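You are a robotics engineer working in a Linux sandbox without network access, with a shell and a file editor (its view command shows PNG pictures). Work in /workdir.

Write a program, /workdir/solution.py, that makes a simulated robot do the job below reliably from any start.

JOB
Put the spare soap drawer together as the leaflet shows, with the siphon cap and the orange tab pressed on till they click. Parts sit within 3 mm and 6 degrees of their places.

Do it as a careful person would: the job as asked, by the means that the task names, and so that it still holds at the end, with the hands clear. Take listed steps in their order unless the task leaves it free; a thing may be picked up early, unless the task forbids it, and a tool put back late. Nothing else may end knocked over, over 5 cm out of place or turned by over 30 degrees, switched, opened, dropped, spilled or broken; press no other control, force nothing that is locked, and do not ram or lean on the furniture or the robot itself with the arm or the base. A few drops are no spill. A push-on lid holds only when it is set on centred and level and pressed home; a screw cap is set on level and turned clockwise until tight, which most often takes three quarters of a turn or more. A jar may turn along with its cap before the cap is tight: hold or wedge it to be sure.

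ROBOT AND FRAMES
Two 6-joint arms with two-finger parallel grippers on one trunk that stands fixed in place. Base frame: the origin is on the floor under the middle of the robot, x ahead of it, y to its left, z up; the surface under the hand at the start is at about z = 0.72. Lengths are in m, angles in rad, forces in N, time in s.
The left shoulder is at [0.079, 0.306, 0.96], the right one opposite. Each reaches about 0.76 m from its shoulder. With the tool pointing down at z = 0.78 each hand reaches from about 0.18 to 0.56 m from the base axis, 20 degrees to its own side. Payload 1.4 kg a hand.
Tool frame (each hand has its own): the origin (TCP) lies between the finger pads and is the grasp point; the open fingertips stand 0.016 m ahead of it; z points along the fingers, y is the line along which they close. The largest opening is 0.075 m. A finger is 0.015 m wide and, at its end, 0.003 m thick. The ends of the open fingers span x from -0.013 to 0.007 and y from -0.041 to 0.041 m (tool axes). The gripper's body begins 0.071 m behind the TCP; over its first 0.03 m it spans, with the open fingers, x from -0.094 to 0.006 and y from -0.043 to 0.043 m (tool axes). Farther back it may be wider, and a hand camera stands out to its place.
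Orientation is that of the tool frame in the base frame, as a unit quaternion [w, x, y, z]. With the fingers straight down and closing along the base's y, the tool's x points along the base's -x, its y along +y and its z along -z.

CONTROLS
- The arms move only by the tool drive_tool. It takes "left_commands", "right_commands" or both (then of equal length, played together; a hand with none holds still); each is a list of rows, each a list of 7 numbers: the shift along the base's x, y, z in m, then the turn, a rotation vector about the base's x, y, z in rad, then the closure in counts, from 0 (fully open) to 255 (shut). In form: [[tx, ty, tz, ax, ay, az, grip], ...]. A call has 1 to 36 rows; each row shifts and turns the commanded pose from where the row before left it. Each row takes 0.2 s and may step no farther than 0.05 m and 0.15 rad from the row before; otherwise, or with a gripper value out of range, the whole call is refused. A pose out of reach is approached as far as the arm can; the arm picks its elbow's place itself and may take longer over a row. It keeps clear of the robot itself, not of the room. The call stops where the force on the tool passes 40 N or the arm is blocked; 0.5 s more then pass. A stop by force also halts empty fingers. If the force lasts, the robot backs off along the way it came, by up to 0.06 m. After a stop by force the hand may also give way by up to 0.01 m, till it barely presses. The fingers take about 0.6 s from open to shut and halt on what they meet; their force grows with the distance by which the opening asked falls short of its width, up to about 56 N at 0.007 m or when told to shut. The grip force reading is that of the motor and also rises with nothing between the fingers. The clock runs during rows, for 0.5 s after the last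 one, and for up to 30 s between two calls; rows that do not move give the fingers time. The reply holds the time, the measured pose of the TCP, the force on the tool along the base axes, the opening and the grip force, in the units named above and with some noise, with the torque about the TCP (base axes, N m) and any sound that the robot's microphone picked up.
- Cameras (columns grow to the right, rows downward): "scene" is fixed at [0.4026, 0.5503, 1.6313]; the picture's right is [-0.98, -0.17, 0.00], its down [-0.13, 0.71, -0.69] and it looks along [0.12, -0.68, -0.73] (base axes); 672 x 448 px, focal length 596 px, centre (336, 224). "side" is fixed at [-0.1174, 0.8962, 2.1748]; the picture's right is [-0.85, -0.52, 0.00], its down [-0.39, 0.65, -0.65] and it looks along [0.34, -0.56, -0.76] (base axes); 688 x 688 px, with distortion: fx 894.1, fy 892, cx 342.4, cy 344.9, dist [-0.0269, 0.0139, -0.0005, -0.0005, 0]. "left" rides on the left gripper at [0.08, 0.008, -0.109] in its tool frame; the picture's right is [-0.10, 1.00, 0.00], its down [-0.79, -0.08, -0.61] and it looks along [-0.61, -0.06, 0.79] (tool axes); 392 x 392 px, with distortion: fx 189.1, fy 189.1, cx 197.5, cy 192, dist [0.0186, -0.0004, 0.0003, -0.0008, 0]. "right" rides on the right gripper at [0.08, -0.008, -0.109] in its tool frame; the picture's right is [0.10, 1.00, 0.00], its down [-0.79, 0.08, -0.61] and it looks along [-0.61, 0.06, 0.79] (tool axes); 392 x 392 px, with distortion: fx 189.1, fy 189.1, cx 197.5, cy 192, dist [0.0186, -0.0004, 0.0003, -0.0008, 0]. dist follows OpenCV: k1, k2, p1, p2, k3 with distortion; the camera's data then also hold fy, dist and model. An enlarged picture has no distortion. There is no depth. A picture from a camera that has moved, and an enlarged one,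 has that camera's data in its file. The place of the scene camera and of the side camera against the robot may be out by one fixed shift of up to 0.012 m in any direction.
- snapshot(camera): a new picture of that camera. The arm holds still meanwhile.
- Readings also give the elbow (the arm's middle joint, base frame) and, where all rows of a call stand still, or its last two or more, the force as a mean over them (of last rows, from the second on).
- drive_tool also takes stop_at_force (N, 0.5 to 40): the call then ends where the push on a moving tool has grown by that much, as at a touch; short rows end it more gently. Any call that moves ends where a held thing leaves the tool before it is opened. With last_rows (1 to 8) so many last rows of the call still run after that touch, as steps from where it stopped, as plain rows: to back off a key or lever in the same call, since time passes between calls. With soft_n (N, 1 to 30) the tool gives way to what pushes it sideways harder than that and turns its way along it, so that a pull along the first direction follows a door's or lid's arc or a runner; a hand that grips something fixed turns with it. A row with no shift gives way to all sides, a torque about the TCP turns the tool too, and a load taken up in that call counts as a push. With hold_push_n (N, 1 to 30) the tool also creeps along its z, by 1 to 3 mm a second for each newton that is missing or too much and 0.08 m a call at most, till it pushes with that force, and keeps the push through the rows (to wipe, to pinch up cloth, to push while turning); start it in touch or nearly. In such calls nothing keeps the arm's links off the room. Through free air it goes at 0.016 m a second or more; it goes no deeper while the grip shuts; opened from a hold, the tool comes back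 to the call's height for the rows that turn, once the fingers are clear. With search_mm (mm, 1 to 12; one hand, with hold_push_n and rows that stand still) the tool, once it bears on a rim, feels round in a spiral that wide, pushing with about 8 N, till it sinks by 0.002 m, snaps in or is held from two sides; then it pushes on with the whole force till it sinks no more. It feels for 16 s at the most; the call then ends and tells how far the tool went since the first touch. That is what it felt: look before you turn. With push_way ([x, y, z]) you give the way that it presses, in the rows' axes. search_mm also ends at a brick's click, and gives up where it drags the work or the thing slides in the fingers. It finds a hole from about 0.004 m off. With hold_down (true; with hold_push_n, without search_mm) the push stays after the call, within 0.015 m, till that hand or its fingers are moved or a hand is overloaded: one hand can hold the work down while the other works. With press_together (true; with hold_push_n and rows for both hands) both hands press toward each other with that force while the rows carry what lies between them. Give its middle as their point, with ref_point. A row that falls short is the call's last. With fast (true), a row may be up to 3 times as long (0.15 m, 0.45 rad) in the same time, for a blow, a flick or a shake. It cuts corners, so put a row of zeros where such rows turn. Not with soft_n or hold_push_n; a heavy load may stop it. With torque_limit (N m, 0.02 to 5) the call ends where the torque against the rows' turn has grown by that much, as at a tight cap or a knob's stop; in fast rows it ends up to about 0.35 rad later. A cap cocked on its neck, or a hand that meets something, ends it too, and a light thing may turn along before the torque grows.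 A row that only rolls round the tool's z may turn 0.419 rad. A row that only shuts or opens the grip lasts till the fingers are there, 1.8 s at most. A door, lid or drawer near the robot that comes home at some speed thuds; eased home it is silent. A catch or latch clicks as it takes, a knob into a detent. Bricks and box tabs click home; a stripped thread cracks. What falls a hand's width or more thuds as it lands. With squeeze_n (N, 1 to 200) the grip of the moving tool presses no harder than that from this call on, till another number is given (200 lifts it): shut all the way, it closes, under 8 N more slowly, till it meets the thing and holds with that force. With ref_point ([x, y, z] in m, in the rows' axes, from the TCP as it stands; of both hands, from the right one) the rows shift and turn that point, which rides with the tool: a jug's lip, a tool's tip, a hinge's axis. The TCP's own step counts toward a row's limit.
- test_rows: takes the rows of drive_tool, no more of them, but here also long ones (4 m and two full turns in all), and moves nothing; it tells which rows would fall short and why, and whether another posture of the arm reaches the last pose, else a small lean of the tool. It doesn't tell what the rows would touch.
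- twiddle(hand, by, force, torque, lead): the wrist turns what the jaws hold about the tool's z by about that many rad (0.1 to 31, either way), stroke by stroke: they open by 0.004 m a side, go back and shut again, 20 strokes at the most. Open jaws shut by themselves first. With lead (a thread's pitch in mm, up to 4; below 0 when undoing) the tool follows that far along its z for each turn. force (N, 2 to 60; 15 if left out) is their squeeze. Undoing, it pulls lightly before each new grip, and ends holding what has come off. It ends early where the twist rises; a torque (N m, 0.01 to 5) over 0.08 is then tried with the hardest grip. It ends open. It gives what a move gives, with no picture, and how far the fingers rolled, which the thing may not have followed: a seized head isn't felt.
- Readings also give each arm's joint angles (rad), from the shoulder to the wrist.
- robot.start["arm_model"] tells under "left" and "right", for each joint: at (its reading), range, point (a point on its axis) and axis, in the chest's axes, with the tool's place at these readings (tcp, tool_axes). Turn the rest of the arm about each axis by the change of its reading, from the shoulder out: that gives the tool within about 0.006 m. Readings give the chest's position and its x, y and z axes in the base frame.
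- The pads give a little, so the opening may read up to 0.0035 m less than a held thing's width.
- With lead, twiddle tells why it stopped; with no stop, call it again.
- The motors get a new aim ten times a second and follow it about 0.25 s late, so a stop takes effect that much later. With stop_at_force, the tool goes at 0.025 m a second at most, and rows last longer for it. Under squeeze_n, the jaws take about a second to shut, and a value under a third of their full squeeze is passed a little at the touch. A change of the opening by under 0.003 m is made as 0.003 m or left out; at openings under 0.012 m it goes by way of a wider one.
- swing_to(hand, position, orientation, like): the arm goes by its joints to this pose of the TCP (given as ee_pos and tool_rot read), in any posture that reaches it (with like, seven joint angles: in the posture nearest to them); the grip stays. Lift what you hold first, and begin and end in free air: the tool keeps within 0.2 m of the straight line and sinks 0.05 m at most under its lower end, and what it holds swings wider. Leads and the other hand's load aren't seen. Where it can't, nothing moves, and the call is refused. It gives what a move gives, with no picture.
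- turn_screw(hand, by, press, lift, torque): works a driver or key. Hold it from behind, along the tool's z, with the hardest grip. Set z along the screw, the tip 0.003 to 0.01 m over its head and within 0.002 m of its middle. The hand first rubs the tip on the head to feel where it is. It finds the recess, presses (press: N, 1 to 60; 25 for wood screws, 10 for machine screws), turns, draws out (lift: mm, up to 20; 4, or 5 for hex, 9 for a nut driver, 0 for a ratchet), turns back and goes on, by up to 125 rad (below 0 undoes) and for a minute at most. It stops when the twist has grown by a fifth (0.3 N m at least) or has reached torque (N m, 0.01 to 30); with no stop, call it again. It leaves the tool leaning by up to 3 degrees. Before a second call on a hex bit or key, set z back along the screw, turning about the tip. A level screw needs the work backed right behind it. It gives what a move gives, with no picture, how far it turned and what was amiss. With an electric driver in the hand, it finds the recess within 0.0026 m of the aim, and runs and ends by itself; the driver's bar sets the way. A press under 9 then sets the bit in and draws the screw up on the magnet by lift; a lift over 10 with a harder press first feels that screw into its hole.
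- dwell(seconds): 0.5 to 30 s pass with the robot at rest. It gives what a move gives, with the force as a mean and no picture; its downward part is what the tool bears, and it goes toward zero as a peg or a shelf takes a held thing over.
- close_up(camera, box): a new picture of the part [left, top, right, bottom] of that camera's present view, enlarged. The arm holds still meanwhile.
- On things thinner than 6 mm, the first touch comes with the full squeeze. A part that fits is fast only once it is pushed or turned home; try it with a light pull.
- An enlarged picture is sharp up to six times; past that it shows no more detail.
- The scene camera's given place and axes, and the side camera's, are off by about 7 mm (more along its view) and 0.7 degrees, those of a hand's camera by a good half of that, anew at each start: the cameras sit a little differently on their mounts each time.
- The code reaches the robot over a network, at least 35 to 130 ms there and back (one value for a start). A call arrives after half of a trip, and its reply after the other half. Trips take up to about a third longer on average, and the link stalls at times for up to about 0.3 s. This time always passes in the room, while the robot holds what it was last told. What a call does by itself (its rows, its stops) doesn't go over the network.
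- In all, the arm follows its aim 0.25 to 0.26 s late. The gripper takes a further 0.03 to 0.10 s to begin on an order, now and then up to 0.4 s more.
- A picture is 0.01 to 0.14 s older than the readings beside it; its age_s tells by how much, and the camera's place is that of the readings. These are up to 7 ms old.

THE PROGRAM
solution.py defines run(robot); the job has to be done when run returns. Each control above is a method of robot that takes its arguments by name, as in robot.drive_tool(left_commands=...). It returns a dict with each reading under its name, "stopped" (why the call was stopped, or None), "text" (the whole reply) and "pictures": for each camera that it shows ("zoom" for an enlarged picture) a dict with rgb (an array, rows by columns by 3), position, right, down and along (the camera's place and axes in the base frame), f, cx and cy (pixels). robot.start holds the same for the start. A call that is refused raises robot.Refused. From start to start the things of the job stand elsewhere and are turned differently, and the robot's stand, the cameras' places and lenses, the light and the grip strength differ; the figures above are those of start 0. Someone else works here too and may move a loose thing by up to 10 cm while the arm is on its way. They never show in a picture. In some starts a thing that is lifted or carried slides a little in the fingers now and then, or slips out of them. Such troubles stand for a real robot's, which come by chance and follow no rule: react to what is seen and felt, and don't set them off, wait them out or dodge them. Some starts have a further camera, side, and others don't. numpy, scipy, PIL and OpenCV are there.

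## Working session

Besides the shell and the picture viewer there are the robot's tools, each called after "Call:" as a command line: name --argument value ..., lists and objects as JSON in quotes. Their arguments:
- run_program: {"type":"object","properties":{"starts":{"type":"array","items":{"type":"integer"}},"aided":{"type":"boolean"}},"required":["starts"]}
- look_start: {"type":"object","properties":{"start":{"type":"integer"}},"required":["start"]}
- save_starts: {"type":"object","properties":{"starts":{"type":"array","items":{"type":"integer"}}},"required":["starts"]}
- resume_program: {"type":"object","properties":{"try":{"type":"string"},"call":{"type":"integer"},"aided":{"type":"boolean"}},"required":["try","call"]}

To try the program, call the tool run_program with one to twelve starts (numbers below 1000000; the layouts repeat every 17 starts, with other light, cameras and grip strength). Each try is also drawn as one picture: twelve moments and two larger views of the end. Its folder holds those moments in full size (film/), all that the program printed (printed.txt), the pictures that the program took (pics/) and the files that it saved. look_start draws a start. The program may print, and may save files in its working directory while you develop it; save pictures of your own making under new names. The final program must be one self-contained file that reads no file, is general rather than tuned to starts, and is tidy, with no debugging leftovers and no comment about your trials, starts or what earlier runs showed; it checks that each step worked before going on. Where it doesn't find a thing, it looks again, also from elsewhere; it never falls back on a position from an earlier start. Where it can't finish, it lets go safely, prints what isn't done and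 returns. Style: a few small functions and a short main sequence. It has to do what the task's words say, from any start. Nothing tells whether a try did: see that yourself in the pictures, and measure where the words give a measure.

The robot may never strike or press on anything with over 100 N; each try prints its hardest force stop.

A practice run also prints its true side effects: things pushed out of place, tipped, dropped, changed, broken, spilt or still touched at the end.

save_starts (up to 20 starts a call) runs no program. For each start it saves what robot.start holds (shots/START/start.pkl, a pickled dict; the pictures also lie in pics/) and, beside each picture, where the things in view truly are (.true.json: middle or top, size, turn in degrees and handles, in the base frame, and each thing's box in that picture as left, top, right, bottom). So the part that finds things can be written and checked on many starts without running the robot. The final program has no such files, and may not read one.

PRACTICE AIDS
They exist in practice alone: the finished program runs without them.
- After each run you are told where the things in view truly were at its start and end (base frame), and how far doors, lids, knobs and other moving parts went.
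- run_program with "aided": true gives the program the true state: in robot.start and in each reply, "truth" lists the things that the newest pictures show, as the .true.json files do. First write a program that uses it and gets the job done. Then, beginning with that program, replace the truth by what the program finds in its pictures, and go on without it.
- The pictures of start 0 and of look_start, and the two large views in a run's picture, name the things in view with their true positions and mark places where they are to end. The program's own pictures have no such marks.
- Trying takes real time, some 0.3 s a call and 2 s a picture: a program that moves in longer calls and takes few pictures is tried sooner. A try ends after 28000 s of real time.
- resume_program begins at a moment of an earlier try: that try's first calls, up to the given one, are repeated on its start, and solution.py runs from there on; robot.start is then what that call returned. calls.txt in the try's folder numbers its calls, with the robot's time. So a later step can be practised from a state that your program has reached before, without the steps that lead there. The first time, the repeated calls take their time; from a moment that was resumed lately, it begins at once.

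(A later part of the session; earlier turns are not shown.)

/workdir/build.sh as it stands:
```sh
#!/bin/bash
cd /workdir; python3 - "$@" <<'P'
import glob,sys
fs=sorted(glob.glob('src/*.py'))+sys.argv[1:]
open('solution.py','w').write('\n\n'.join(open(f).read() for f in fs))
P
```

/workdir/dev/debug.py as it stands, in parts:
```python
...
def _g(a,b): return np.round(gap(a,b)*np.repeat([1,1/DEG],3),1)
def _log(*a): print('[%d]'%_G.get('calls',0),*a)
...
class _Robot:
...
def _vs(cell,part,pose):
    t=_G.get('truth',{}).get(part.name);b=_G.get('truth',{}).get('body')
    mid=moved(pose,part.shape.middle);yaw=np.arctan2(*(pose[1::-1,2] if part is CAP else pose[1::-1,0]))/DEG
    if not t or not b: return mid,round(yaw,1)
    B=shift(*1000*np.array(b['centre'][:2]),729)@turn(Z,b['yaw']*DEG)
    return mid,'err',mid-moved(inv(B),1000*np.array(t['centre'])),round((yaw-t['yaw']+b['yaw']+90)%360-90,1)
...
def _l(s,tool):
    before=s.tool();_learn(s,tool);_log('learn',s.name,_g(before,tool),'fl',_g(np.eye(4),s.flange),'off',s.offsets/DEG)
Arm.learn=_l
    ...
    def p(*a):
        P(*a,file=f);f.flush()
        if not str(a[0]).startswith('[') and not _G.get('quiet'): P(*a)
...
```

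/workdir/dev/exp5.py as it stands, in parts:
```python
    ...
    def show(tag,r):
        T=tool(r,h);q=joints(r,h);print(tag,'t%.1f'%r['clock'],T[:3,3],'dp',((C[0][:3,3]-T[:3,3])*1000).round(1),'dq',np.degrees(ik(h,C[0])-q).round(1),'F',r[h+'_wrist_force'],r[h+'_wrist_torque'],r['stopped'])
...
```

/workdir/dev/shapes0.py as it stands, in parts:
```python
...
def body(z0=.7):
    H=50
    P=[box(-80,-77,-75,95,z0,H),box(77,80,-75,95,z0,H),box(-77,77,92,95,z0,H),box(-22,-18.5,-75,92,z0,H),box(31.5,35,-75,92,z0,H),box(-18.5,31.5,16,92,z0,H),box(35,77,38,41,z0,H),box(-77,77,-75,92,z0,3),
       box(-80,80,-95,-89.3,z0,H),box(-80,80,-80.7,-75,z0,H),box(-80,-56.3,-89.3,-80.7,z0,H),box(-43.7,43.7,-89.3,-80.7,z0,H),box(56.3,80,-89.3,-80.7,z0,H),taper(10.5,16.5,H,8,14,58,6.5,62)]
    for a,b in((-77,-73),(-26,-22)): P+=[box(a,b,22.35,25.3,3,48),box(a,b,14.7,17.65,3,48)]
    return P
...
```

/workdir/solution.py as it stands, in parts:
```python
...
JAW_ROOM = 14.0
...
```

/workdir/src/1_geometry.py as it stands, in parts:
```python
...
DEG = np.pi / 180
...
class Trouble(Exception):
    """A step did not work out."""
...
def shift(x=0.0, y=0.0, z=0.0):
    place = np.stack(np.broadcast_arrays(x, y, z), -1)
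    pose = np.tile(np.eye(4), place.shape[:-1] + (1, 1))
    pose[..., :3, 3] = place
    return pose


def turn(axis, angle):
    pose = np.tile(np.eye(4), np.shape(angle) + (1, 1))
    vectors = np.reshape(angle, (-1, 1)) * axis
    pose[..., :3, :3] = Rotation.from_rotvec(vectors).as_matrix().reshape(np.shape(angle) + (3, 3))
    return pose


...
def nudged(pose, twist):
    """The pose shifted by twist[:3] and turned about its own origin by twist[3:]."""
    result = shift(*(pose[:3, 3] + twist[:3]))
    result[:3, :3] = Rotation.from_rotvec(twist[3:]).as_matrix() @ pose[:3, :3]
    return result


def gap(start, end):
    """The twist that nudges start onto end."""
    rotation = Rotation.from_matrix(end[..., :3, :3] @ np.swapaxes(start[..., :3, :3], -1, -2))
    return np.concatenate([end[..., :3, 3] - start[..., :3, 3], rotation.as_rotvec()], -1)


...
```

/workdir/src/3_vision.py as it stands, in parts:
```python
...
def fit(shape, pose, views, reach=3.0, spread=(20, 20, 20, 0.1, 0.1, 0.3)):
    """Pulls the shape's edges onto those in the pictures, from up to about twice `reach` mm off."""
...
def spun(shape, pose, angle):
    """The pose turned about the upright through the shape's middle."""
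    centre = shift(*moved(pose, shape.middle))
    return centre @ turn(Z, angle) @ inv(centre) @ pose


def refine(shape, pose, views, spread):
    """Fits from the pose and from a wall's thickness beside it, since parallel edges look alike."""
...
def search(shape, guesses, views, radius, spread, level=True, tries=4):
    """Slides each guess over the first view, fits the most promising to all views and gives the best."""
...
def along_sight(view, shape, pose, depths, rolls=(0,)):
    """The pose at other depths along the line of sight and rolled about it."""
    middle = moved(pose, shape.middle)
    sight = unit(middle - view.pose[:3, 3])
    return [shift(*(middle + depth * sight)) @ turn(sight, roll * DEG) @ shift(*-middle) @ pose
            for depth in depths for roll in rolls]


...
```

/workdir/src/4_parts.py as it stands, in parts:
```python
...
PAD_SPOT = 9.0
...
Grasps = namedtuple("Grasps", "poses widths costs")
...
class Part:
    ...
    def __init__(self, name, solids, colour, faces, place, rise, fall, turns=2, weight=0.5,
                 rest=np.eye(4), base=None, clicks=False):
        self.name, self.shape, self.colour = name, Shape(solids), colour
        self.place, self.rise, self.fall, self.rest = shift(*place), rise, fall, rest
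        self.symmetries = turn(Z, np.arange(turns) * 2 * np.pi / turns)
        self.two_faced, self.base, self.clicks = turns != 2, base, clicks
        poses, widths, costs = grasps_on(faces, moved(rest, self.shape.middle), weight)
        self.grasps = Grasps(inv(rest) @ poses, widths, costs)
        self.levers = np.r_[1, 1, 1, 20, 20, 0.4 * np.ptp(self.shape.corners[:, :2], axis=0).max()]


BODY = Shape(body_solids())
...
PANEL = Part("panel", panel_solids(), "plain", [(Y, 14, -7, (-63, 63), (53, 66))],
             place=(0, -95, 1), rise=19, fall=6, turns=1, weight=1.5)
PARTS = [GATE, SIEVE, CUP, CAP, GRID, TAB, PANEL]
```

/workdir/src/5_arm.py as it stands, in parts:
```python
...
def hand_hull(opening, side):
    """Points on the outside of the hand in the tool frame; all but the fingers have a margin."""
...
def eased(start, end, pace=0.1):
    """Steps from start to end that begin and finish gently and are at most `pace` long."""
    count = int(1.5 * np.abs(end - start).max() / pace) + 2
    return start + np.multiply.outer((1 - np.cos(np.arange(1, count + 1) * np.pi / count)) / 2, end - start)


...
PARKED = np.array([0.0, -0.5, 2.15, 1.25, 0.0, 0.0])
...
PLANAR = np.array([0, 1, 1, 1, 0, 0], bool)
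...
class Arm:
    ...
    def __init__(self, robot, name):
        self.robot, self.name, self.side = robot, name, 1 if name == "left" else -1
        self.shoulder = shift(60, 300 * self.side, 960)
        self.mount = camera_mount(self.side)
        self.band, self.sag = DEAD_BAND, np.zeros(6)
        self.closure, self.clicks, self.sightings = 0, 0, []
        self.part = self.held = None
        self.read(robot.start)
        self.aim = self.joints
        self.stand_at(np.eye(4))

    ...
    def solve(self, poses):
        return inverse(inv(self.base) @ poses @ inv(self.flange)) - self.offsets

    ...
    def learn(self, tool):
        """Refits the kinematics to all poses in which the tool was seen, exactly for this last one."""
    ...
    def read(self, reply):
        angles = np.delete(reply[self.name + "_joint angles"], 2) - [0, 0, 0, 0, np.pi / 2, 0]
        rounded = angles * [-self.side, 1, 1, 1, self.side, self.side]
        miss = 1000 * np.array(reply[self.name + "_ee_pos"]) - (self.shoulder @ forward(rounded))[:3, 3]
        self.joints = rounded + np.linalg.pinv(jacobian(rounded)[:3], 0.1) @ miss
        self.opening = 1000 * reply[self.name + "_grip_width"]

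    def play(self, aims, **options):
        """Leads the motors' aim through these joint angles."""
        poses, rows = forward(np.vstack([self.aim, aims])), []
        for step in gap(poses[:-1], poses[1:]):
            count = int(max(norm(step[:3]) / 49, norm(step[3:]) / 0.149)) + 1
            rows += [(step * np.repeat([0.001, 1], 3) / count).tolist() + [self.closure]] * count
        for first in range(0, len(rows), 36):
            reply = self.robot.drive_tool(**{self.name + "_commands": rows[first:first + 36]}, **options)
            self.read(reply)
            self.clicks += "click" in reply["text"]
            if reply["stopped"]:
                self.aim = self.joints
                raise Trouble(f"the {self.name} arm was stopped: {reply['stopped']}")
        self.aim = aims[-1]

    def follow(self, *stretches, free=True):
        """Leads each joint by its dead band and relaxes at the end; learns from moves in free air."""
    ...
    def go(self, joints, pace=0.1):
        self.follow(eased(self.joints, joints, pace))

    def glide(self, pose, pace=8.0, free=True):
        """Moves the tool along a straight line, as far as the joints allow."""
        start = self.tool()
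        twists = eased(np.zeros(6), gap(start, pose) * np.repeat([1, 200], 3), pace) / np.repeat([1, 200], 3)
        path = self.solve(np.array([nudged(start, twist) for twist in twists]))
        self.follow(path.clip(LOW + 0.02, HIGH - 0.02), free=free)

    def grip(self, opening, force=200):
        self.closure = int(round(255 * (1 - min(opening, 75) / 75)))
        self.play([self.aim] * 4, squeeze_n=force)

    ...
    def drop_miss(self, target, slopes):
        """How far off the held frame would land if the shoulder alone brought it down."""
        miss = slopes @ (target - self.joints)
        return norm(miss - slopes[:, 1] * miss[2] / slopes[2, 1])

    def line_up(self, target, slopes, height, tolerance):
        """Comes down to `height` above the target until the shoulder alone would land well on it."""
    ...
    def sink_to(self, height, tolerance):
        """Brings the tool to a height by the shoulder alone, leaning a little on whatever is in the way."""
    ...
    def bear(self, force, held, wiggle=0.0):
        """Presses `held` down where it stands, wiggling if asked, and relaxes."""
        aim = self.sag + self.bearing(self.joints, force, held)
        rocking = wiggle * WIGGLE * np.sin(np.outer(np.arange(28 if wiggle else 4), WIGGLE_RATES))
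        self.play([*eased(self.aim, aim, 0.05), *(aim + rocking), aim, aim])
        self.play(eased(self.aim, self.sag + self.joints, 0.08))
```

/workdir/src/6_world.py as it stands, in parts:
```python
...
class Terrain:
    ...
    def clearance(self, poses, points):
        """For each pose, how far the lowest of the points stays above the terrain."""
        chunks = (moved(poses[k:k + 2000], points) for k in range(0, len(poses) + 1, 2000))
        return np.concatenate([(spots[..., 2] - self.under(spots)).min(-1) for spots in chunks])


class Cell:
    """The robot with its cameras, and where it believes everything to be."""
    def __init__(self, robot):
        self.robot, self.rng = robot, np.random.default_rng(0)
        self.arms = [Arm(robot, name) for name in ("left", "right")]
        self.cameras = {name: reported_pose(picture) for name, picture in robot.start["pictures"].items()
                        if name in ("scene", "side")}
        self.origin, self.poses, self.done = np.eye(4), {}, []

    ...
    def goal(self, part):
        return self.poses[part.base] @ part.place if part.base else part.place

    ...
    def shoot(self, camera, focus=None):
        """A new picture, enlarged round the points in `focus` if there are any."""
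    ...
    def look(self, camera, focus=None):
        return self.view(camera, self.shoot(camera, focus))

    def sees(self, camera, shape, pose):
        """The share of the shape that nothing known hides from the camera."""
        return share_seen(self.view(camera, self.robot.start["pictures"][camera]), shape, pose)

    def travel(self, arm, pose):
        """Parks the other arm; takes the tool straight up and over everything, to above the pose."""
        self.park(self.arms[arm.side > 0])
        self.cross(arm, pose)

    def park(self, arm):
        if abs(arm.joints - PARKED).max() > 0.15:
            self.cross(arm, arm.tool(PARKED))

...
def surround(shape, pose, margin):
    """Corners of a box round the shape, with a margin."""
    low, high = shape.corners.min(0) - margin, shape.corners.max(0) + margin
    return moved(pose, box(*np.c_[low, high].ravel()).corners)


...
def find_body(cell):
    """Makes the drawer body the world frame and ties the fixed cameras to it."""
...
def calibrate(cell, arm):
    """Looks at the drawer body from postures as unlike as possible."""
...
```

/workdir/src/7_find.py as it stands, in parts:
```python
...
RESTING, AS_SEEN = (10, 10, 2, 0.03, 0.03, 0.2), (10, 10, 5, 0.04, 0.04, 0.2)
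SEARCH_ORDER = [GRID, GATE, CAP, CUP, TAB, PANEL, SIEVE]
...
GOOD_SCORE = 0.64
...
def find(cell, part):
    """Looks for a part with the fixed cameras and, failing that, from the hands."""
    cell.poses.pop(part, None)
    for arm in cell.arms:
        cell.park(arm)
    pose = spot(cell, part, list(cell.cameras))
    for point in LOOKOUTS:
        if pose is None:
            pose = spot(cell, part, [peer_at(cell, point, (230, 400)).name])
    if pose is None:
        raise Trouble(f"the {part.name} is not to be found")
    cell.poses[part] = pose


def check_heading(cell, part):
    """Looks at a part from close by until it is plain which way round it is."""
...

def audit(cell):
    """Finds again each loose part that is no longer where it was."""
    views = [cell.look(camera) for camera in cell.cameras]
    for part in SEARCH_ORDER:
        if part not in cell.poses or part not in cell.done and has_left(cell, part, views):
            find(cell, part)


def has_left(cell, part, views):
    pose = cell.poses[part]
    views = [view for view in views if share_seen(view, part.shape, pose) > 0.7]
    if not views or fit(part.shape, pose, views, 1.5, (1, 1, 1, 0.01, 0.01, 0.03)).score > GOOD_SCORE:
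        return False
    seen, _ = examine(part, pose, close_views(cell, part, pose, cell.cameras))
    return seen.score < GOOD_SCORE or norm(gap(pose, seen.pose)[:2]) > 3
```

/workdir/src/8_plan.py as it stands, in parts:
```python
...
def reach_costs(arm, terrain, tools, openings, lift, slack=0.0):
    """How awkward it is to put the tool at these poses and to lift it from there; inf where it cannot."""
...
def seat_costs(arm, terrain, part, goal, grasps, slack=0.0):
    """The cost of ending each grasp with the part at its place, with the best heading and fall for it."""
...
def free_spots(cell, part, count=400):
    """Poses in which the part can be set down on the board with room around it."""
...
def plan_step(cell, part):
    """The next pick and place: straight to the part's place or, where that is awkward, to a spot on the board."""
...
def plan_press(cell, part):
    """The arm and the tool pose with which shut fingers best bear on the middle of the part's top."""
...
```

```bash
cd /workdir && cat > src/9_work.py <<'E'
# ---------------------------------------------------------------- measuring

GRIP_FORCE = 30
HELD, STEADY = (5, 5, 5, 0.1, 0.1, 0.1), (1, 1, 1, 0.005, 0.005, 0.005)


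def anchor(cell, camera, pictures):
    """Ties a camera, and with it its arm, to the drawer body again."""
    views = [cell.view(camera, picture) for picture in pictures]
    if camera in cell.cameras:
        seen = fit(BODY, np.eye(4), views, 1.5, STEADY)
        if seen.score > 0.6:
            cell.cameras[camera] = inv(seen.pose) @ cell.cameras[camera]
        return
    arm = cell.arms[camera == "right"]
    seen = fit(BODY, np.eye(4), views, 1.5, AS_SEEN)
    if seen.score < 0.75:
        guesses = along_sight(views[0], BODY, np.eye(4), (-6, 0, 6), (-2, 0, 2))
        seen = max(seen, search(BODY, guesses, views, 12, AS_SEEN, level=False, tries=3), key=evidence)
    if seen.score > 0.6 and seen.count > 150:
        arm.learn(inv(seen.pose) @ arm.tool())


def views_at_body(cell, arm, part, pose):
    """New views of a part at the drawer body from all cameras, each tied to the body."""
    near = surround(part.shape, pose, 20)
    pictures = {camera: [cell.shoot(camera, np.vstack([near, BODY.corners]))] for camera in cell.cameras
                if cell.sees(camera, part.shape, pose) > 0.15}
    pictures[arm.name] = [cell.shoot(arm.name), cell.shoot(arm.name, near)]
    for camera in pictures:
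        anchor(cell, camera, pictures[camera])
    views = [cell.view(camera, shots[-1]) for camera, shots in reversed(pictures.items())]
    if part.base:
        seen = fit(part.base.shape, cell.poses[part.base], views, 1.0, STEADY)
        cell.poses[part.base] = seen.pose if seen.score > 0.55 else cell.poses[part.base]
    return views


def measure_load(arm, views):
    """Finds how the part sits in the fingers, also after it slid or swung in them."""
    shape, tool = arm.part.shape, arm.tool()
    seen = refine(shape, tool @ arm.held, views, HELD)
    if seen.score < GOOD_SCORE:
        pads = tool @ shift(z=PAD_SPOT)
        guesses = [pads @ turn(Y, angle * DEG) @ inv(pads) @ tool @ arm.held for angle in range(-40, 41, 5)]
        seen = max(seen, search(shape, guesses, views, 15, HELD, level=False), key=evidence)
    if seen.score < 0.45:
        raise Trouble(f"the {arm.part.name} is not to be seen in the hand")
    arm.held = inv(tool) @ seen.pose
    return seen.pose


def misfit(cell, part):
    """The twist from the part's place to where it is."""
    twists = gap(cell.goal(part) @ part.symmetries, cell.poses[part])
    return twists[norm(twists[:, 3:], axis=1).argmin()]


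# ---------------------------------------------------------------- handling

def sight(cell, arm, part, pose, radius):
    """The part's pose as the hand sees it, if it sees enough of it."""
    if cell.sees(arm.name, part.shape, pose) < 0.3:
        return pose
    view = cell.look(arm.name, surround(part.shape, pose, radius + 5))
    seen = search(part.shape, [spun(part.shape, pose, a * DEG) for a in (-4, 0, 4)], [view], radius, AS_SEEN)
    if seen.score < 0.5 or norm(gap(pose, seen.pose)[3:]) > 15 * DEG:
        del cell.poses[part]
        raise Trouble(f"the {part.name} is not where it was")
    return seen.pose


def pick(cell, part, step):
    arm, pose = step.arm, cell.poses[part]
    cell.travel(arm, pose @ step.grasp)
    arm.grip(step.width + JAW_ROOM)
    if audit(cell):
        raise Trouble("something was moved meanwhile")
    arm.glide(shift(z=30) @ sight(cell, arm, part, pose, 12) @ step.grasp)
    pose = sight(cell, arm, part, pose, 12)
    for attempt in range(4):
        tool = pose @ step.grasp
        arm.glide(shift(z=7) @ tool, 5)
        arm.glide(tool, 2, free=False)
        arm.sink_to(tool[2, 3], 1.0)
        pose = sight(cell, arm, part, pose, 4)
        miss = (inv(arm.tool()) @ pose @ step.grasp @ shift(z=PAD_SPOT))[:3, 3] - PAD_SPOT * Z
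        if (abs(miss) < np.array([1.5, 3, 1.2]) * (1 + attempt / 3)).all():
            break
    arm.grip(0, GRIP_FORCE)
    if abs(arm.opening + 1.5 - step.width) > 4:
        arm.grip(step.width + JAW_ROOM)
        del cell.poses[part]
        raise Trouble(f"the fingers did not close on the {part.name} as planned")
    arm.part, arm.held, arm.width = part, inv(arm.tool()) @ pose, step.width
    del cell.poses[part]
    arm.glide(shift(z=25) @ arm.tool(), 4, free=False)
    measure_load(arm, [cell.look(arm.name, surround(part.shape, arm.tool() @ arm.held, 10))])


def let_go(cell, arm):
    """Opens the fingers as far as there is room and draws them straight up."""
    terrain, tool, part = cell.terrain(margin=2), arm.tool(), arm.part
    openings = [round(min(75, arm.width + room)) for room in (18, 14, 10, RELEASE_ROOM)]
    rooms = [terrain.clearance(tool[None], hand_hull(opening, arm.side))[0] for opening in openings]
    cell.poses[part], arm.part = tool @ arm.held, None
    arm.grip(openings[np.argmax(np.minimum(rooms, 0))])
    arm.glide(shift(z=35) @ arm.tool(), 4)


def set_down(cell, arm, spot):
    """Stands the held part on the board, choosing another spot if the grip no longer suits this one."""
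    part, grasp = arm.part, inv(arm.held)
    spots = np.concatenate([spot[None], free_spots(cell, part)])
    costs = reach_costs(arm, cell.terrain(), spots @ grasp, arm.width + RELEASE_ROOM, 25, slack=3)
    spot = spots[np.argmin(costs + np.minimum(norm(gap(spot, spots)[:, :3], axis=1), 10))]
    cell.travel(arm, spot @ grasp)
    if audit(cell) or costs.min() == np.inf:
        raise Trouble(f"there is no room to set the {part.name} down")
    measure_load(arm, [cell.look(arm.name, surround(part.shape, arm.tool() @ arm.held, 10))])
    tool = spot @ inv(arm.held)
    arm.glide(shift(z=10) @ tool, 5)
    arm.glide(tool, 2, free=False)
    arm.sink_to(tool[2, 3] - 4, 1.0)
    let_go(cell, arm)
    cell.poses[part] = spot
    cell.poses[part] = sight(cell, arm, part, spot, 10)


def enter(cell, arm, heading):
    """Lines the held part up over its place and starts it in, until pictures show that it has entered."""
    part = arm.part
    for attempt in range(20):
        pose = measure_load(arm, views_at_body(cell, arm, part, arm.tool() @ arm.held))
        entry = shift(z=part.rise) @ cell.goal(part) @ heading
        height = gap(entry, pose)[2]
        if height < -min(5.5, 0.55 * part.rise):
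            return
        target = arm.solve(part.outset @ entry @ inv(arm.held))
        slopes, tolerance = arm.slopes(target, arm.held) * part.levers[:, None], 0.6 + 0.05 * attempt
        above = height - part.outset[2, 3]
        if not 0.5 < above < 9 or arm.drop_miss(target, slopes) > 1.3 * tolerance:
            if not 0.5 < above < 15:
                arm.glide(shift(z=12) @ arm.tool(target), 4, free=above > 0)
            arm.line_up(target, slopes, 4, tolerance)
            continue
        tool, depth = entry @ inv(arm.held), min(9, part.rise + 1)
        if part.outset[2, 3]:
            arm.drop(tool[2, 3] + 4, free=False)
        arm.sink_to(tool[2, 3] - depth, 2)
        if arm.tool()[2, 3] > tool[2, 3] - depth + 3:
            arm.bear(3, arm.held, wiggle=1)
    raise Trouble(f"the {part.name} does not go in")


def seat(cell, arm, heading, fall):
    """Carries the held part to its place, lowers it as far as the fingers have room, and lets go."""
    part = arm.part
    cell.travel(arm, shift(z=part.rise) @ part.outset @ cell.goal(part) @ heading @ inv(arm.held))
    enter(cell, arm, heading)
    tool = shift(z=fall) @ cell.goal(part) @ heading @ inv(arm.held)
    for _ in range(3):
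        if arm.tool()[2, 3] > tool[2, 3] + 2 + 2 * part.clicks:
            arm.glide(tool, 3, free=False)
        if arm.tool()[2, 3] > tool[2, 3] + 4 + 2 * part.clicks:
            arm.bear(3, arm.held, wiggle=1)
    let_go(cell, arm)
    check_seat(cell, arm, part)


def check_seat(cell, arm, part):
    """Finds where a part has come to rest, between where it was left and its place."""
    left_at, down = cell.poses[part], misfit(cell, part)
    views = views_at_body(cell, arm, part, nudged(left_at, -down / 2))
    starts = [nudged(left_at, -share * down) for share in np.linspace(0, 1, 2 + int(abs(down[2]) / 3))]
    seen = max((fit(part.shape, start, views, 2, HELD) for start in starts), key=evidence)
    if seen.score < 0.5:
        del cell.poses[part]
        raise Trouble(f"the {part.name} is not to be seen at its place")
    cell.poses[part] = seen.pose


def deliver(cell, arm, spot=None):
    """Takes the held part to its place or, if a spot is given or the grip does not suit, to the board."""
    part, grasp = arm.part, Grasps(inv(arm.held)[None], np.array([arm.width]), 0)
    (cost,), (heading,), (fall,) = seat_costs(arm, cell.terrain(), part, cell.goal(part), grasp, slack=3)
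    if spot is None and cost < np.inf:
        seat(cell, arm, heading, fall)
    else:
        set_down(cell, arm, part.rest if spot is None else spot)


def press(cell, part):
    """Bears on the part's top with shut fingers, harder and harder until it clicks or is down."""
    arm, tool, tip = plan_press(cell, part)
    cell.travel(arm, tool)
    arm.grip(0, GRIP_FORCE)
    arm.glide(shift(z=14) @ tool, 5)
    anchor(cell, arm.name, [cell.shoot(arm.name)])
    target = arm.solve(tool)
    arm.line_up(target, arm.slopes(target, tip) * np.c_[[1, 1, 1, 3, 3, 3]], 4, 1.0)
    arm.sink_to(tool[2, 3] - 4, 1.0)
    heard = arm.clicks
    for force in (6, 12, 18, 23, 27, 30) if part.clicks else (4,):
        if arm.clicks == heard:
            arm.bear(force, tip, wiggle=not part.clicks)
    if arm.clicks > heard:
        cell.clicked.add(part)
    arm.glide(shift(z=35) @ tool, 4)
    check_seat(cell, arm, part)


# ---------------------------------------------------------------- the job

def is_home(cell, part):
    miss = misfit(cell, part)
    return norm(miss[:3]) < 2 and norm(miss[3:]) < 4 * DEG and (part in cell.clicked or not part.clicks)


def has_entered(cell, part):
    miss = misfit(cell, part)
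    return norm(miss[:2]) < 4 and miss[2] < part.rise - 1.5 and norm(miss[3:]) < 12 * DEG


def advance(cell, part):
    """Takes the next step with a part, whatever state it is in."""
    for arm in cell.arms:
        if arm.part:
            return deliver(cell, arm)
    audit(cell)
    if has_entered(cell, part):
        return press(cell, part)
    if part.two_faced and part not in cell.known_heading:
        check_heading(cell, part)
    step = plan_step(cell, part)
    pick(cell, part, step)
    deliver(cell, step.arm, step.spot)


def install(cell, part):
    for _ in range(12):
        try:
            advance(cell, part)
        except Trouble as trouble:
            print(f"Trying again: {trouble}.")
        if part in cell.poses and is_home(cell, part):
            cell.done.append(part)
            return
    raise Trouble(f"the {part.name} could not be put in its place")


def run(robot):
    cell = Cell(robot)
    try:
        for arm in cell.arms:
            arm.go(PARKED)
        find_body(cell)
        for arm in cell.arms:
            calibrate(cell, arm)
        for part in PARTS:
            install(cell, part)
    except Trouble as trouble:
        print(f"Stopped: {trouble}. Not done:", ", ".join(p.name for p in PARTS if p not in cell.done))
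    for arm in cell.arms:
        cell.park(arm)
E
python3 - <<'E'
s=open('/workdir/src/5_arm.py').read()
s=s.replace('''            self.clicks += "click" in reply["text"]
''','''            self.clicks += "click" in reply["text"]
            if self.part and self.opening < self.width / 2 - 1:
                self.aim, self.part = self.joints, None
                raise Trouble("the part slipped out of the fingers")
''')
s=s.replace("self.part = self.held = None","self.part = self.held = self.width = None")
s=s.replace('''    def grip(self''','''    def drop(self, height, free=True):
        """Goes straight to a height, leaving the joints that act sideways alone."""
        tools = shift(z=eased(np.zeros(1), np.array([height - self.tool()[2, 3]]), 3)[:, 0]) @ self.tool()
        self.follow(np.where(PLANAR, self.solve(tools), self.joints), free=free)

    def grip(self''')
open('/workdir/src/5_arm.py','w').write(s)
s=open('/workdir/src/4_parts.py').read()
s=s.replace("rest=np.eye(4), base=None, clicks=False):","rest=np.eye(4), outset=np.eye(4), base=None, clicks=False):")
s=s.replace("self.two_faced, self.base, self.clicks = turns != 2, base, clicks","self.two_faced, self.outset, self.base, self.clicks = turns != 2, outset, base, clicks")
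s=s.replace("fall=6, turns=1, weight=1.5)","fall=6, turns=1, weight=1.5, outset=shift(0, -0.5, 31))")
open('/workdir/src/4_parts.py','w').write(s)
s=open('/workdir/src/6_world.py').read()
s=s.replace("self.origin, self.poses, self.done = np.eye(4), {}, []","self.origin, self.poses = np.eye(4), {}\n        self.done, self.clicked, self.known_heading = [], set(), set()")
open('/workdir/src/6_world.py','w').write(s)
s=open('/workdir/src/7_find.py').read()
s=s.replace('''    cell.poses.pop(part, None)
    for arm in cell.arms:
        cell.park(arm)
''','''    cell.poses.pop(part, None)
    cell.known_heading.discard(part)
    for arm in cell.arms:
        cell.park(arm)
''')
s=s.replace('''> 1.5))
            return''','''> 1.5))
            cell.known_heading.add(part)
            return''')
s=s[:s.index('def audit')]+'''def audit(cell):
    """Finds each loose part that is not known or no longer where it was; tells whether there was any."""
    views = [cell.look(camera) for camera in cell.cameras]
    loose = [part for part in SEARCH_ORDER if part not in cell.done + [arm.part for arm in cell.arms]]
    lost = [part for part in loose if part not in cell.poses or has_left(cell, part, views)]
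    for part in lost:
        cell.poses.pop(part, None)
    for part in lost:
        find(cell, part)
    return bool(lost)


'''+s[s.index('def has_left'):]
s=s.replace("    cell.poses.pop(part, None)\n    cell.known_heading","    cell.poses.pop(part, None)\n    cell.known_heading")
open('/workdir/src/7_find.py','w').write(s)
E
cat >> dev/debug.py <<'E'
def _top(name,show=None):
    f=globals()[name]
    def w(*a,**k):
        _log('>>',name,*[x.name for x in a if isinstance(x,(Part,Arm))])
        r=f(*a,**k)
        if show: _log('<<',name,*show(r,*a))
        return r
    globals()[name]=w
def _tilt(T): return round(float(np.arccos(np.clip(-T[2,2],-1,1))/DEG))
_top('plan_step',lambda r,c,p:(r.arm.name,'tilt',_tilt(c.poses[p]@r.grasp),'w',r.width,'cost %.1f'%r.cost,None if r.spot is None else r.spot[:3,3],'q',r.arm.solve(c.poses[p]@r.grasp)))
_top('find',lambda r,c,p:(p.name,*_vs(c,p,c.poses[p])))
for _n in('pick','set_down','seat','press','check_heading','let_go'): _top(_n)
_top('check_seat',lambda r,c,a,p:(p.name,'MISFIT',np.round(misfit(c,p)*np.repeat([1,1/DEG],3),1)))
_ml=measure_load
def measure_load(arm,views):
    h=arm.held;r=_ml(arm,views);c=_G['cell'];p=arm.part;tw=gap(shift(z=p.rise)@c.goal(p)@p.symmetries,r)*np.repeat([1,1/DEG],3)
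    _log('LOAD',p.name,'dheld',_g(h,arm.held),'vs entry',np.round(tw[norm(tw[:,3:],axis=1).argmin()],1),'open %.1f'%arm.opening);return r
_ci=Cell.__init__
def _c(s,r): _G['cell']=s;_ci(s,r)
Cell.__init__=_c
def _arm(name,show):
    f=getattr(Arm,name)
    def w(s,*a,**k):
        n=_G.get('calls',0);T=s.tool();r=f(s,*a,**k);_log(' ',name,'calls',_G.get('calls',0)-n,*show(s,T,*a,**k));return r
    setattr(Arm,name,w)
_arm('glide',lambda s,T,pose,*a,**k:('by',_g(T,pose)[:3],'miss',_g(pose,s.tool())))
_arm('line_up',lambda s,T,t,sl,h,tol:('miss %.2f'%s.drop_miss(t,sl),'h %.1f'%(s.tool()[2,3]-s.tool(t)[2,3]),'q',s.joints))
_arm('sink_to',lambda s,T,h,tol:('by %.1f short %.1f'%(h-T[2,3],s.tool()[2,3]-h),))
_arm('bear',lambda s,T,f,*a,**k:(f,'moved',_g(T,s.tool())))
_arm('grip',lambda s,T,o,*a:(o,'->%.1f'%s.opening))
E
sed -i "s/_log('learn',s.name,_g(before,tool),'fl',_g(np.eye(4),s.flange),'off',s.offsets\/DEG)/_log('learn',s.name,_g(before,tool))/" dev/debug.py
./build.sh dev/debug.py && python3 -c "import solution" && pip list 2>/dev/null | grep -i -E "flake|lint"
```

```text
(no output)
```

Call:
run_program --starts '[3,15]' --aided true

```text
start 3: the program did not end by itself; ended at 2665 s after 1121 calls; force stops 0; side effects: none; picture: runs/018_start3/film.png
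truly, at the start (base frame, m): liquid gate middle [0.339, 0.218, 0.759], turned 3.0 degrees; powder sieve middle [0.275, 0.325, 0.76], turned -174.0 degrees; softener cup middle [0.429, -0.156, 0.757], turned 32.0 degrees; softener grid middle [0.323, -0.337, 0.736], turned 96.0 degrees; drawer front panel middle [0.471, 0.258, 0.763], turned 78.0 degrees; siphon cap middle [0.44, -0.368, 0.737], turned 20.0 degrees; release tab middle [0.33, -0.089, 0.736], turned 159.0 degrees; soap drawer board middle [0.46, 0.004, 0.732], turned -87.0 degrees; soap drawer body middle [0.52, 0.007, 0.758], turned -87.0 degrees
truly, at the end (base frame, m): liquid gate middle [0.538, 0.057, 0.763], turned -87.0 degrees; powder sieve middle [0.59, -0.046, 0.764], turned 93.0 degrees; softener cup middle [0.429, -0.156, 0.757], turned 32.0 degrees; softener grid middle [0.323, -0.338, 0.736], turned 96.0 degrees; drawer front panel middle [0.519, 0.247, 0.746], turned 78.0 degrees; siphon cap middle [0.439, -0.366, 0.737], turned 101.0 degrees; release tab middle [0.33, -0.089, 0.736], turned 159.0 degrees; soap drawer board middle [0.461, 0.003, 0.732], turned -87.0 degrees; soap drawer body middle [0.521, 0.007, 0.758], turned -87.0 degrees

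start 15: the program ran to its end; ended at 3333 s after 1601 calls; force stops 0; side effects: none; picture: runs/018_start15/film.png
truly, at the start (base frame, m): liquid gate middle [0.308, 0.251, 0.759], turned 12.0 degrees; powder sieve middle [0.347, 0.425, 0.76], turned 23.0 degrees; softener cup middle [0.387, -0.076, 0.757], turned 9.0 degrees; softener grid middle [0.572, -0.167, 0.74], turned -172.0 degrees; drawer front panel middle [0.484, 0.267, 0.763], turned 87.0 degrees; siphon cap middle [0.408, -0.185, 0.737], turned 36.0 degrees; release tab middle [0.509, -0.075, 0.736], turned -75.0 degrees; soap drawer board middle [0.46, 0.057, 0.732], turned -78.0 degrees; soap drawer body middle [0.519, 0.07, 0.758], turned -78.0 degrees
truly, at the end (base frame, m): liquid gate middle [0.528, 0.123, 0.763], turned -78.0 degrees; powder sieve middle [0.468, 0.43, 0.749], turned -162.0 degrees; softener cup middle [0.455, -0.105, 0.757], turned 6.0 degrees; softener grid middle [0.572, -0.167, 0.74], turned -172.0 degrees; drawer front panel middle [0.484, 0.267, 0.763], turned 87.0 degrees; siphon cap middle [0.41, -0.187, 0.737], turned -54.0 degrees; release tab middle [0.509, -0.075, 0.736], turned -75.0 degrees; soap drawer board middle [0.46, 0.057, 0.732], turned -78.0 degrees
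Trying again: the part slipped out of the fingers.
Trying again: the sieve is not to be found.
Trying again: the sieve is not to be found.
Trying again: the sieve is not to be found.
Trying again: the sieve is not to be found.
Trying again: the sieve is not to be found.
Trying again: the sieve is not to be found.
Trying again: the sieve is not to be found.
Trying again: the sieve is not to be found.
Trying again: the sieve is not to be found.
Trying again: the sieve is not to be found.
Trying again: the sieve is not to be found.
Stopped: the sieve could not be put in its place. Not done: sieve, cup, cap, grid, tab, panel
real 4280 s, 1601 calls
```

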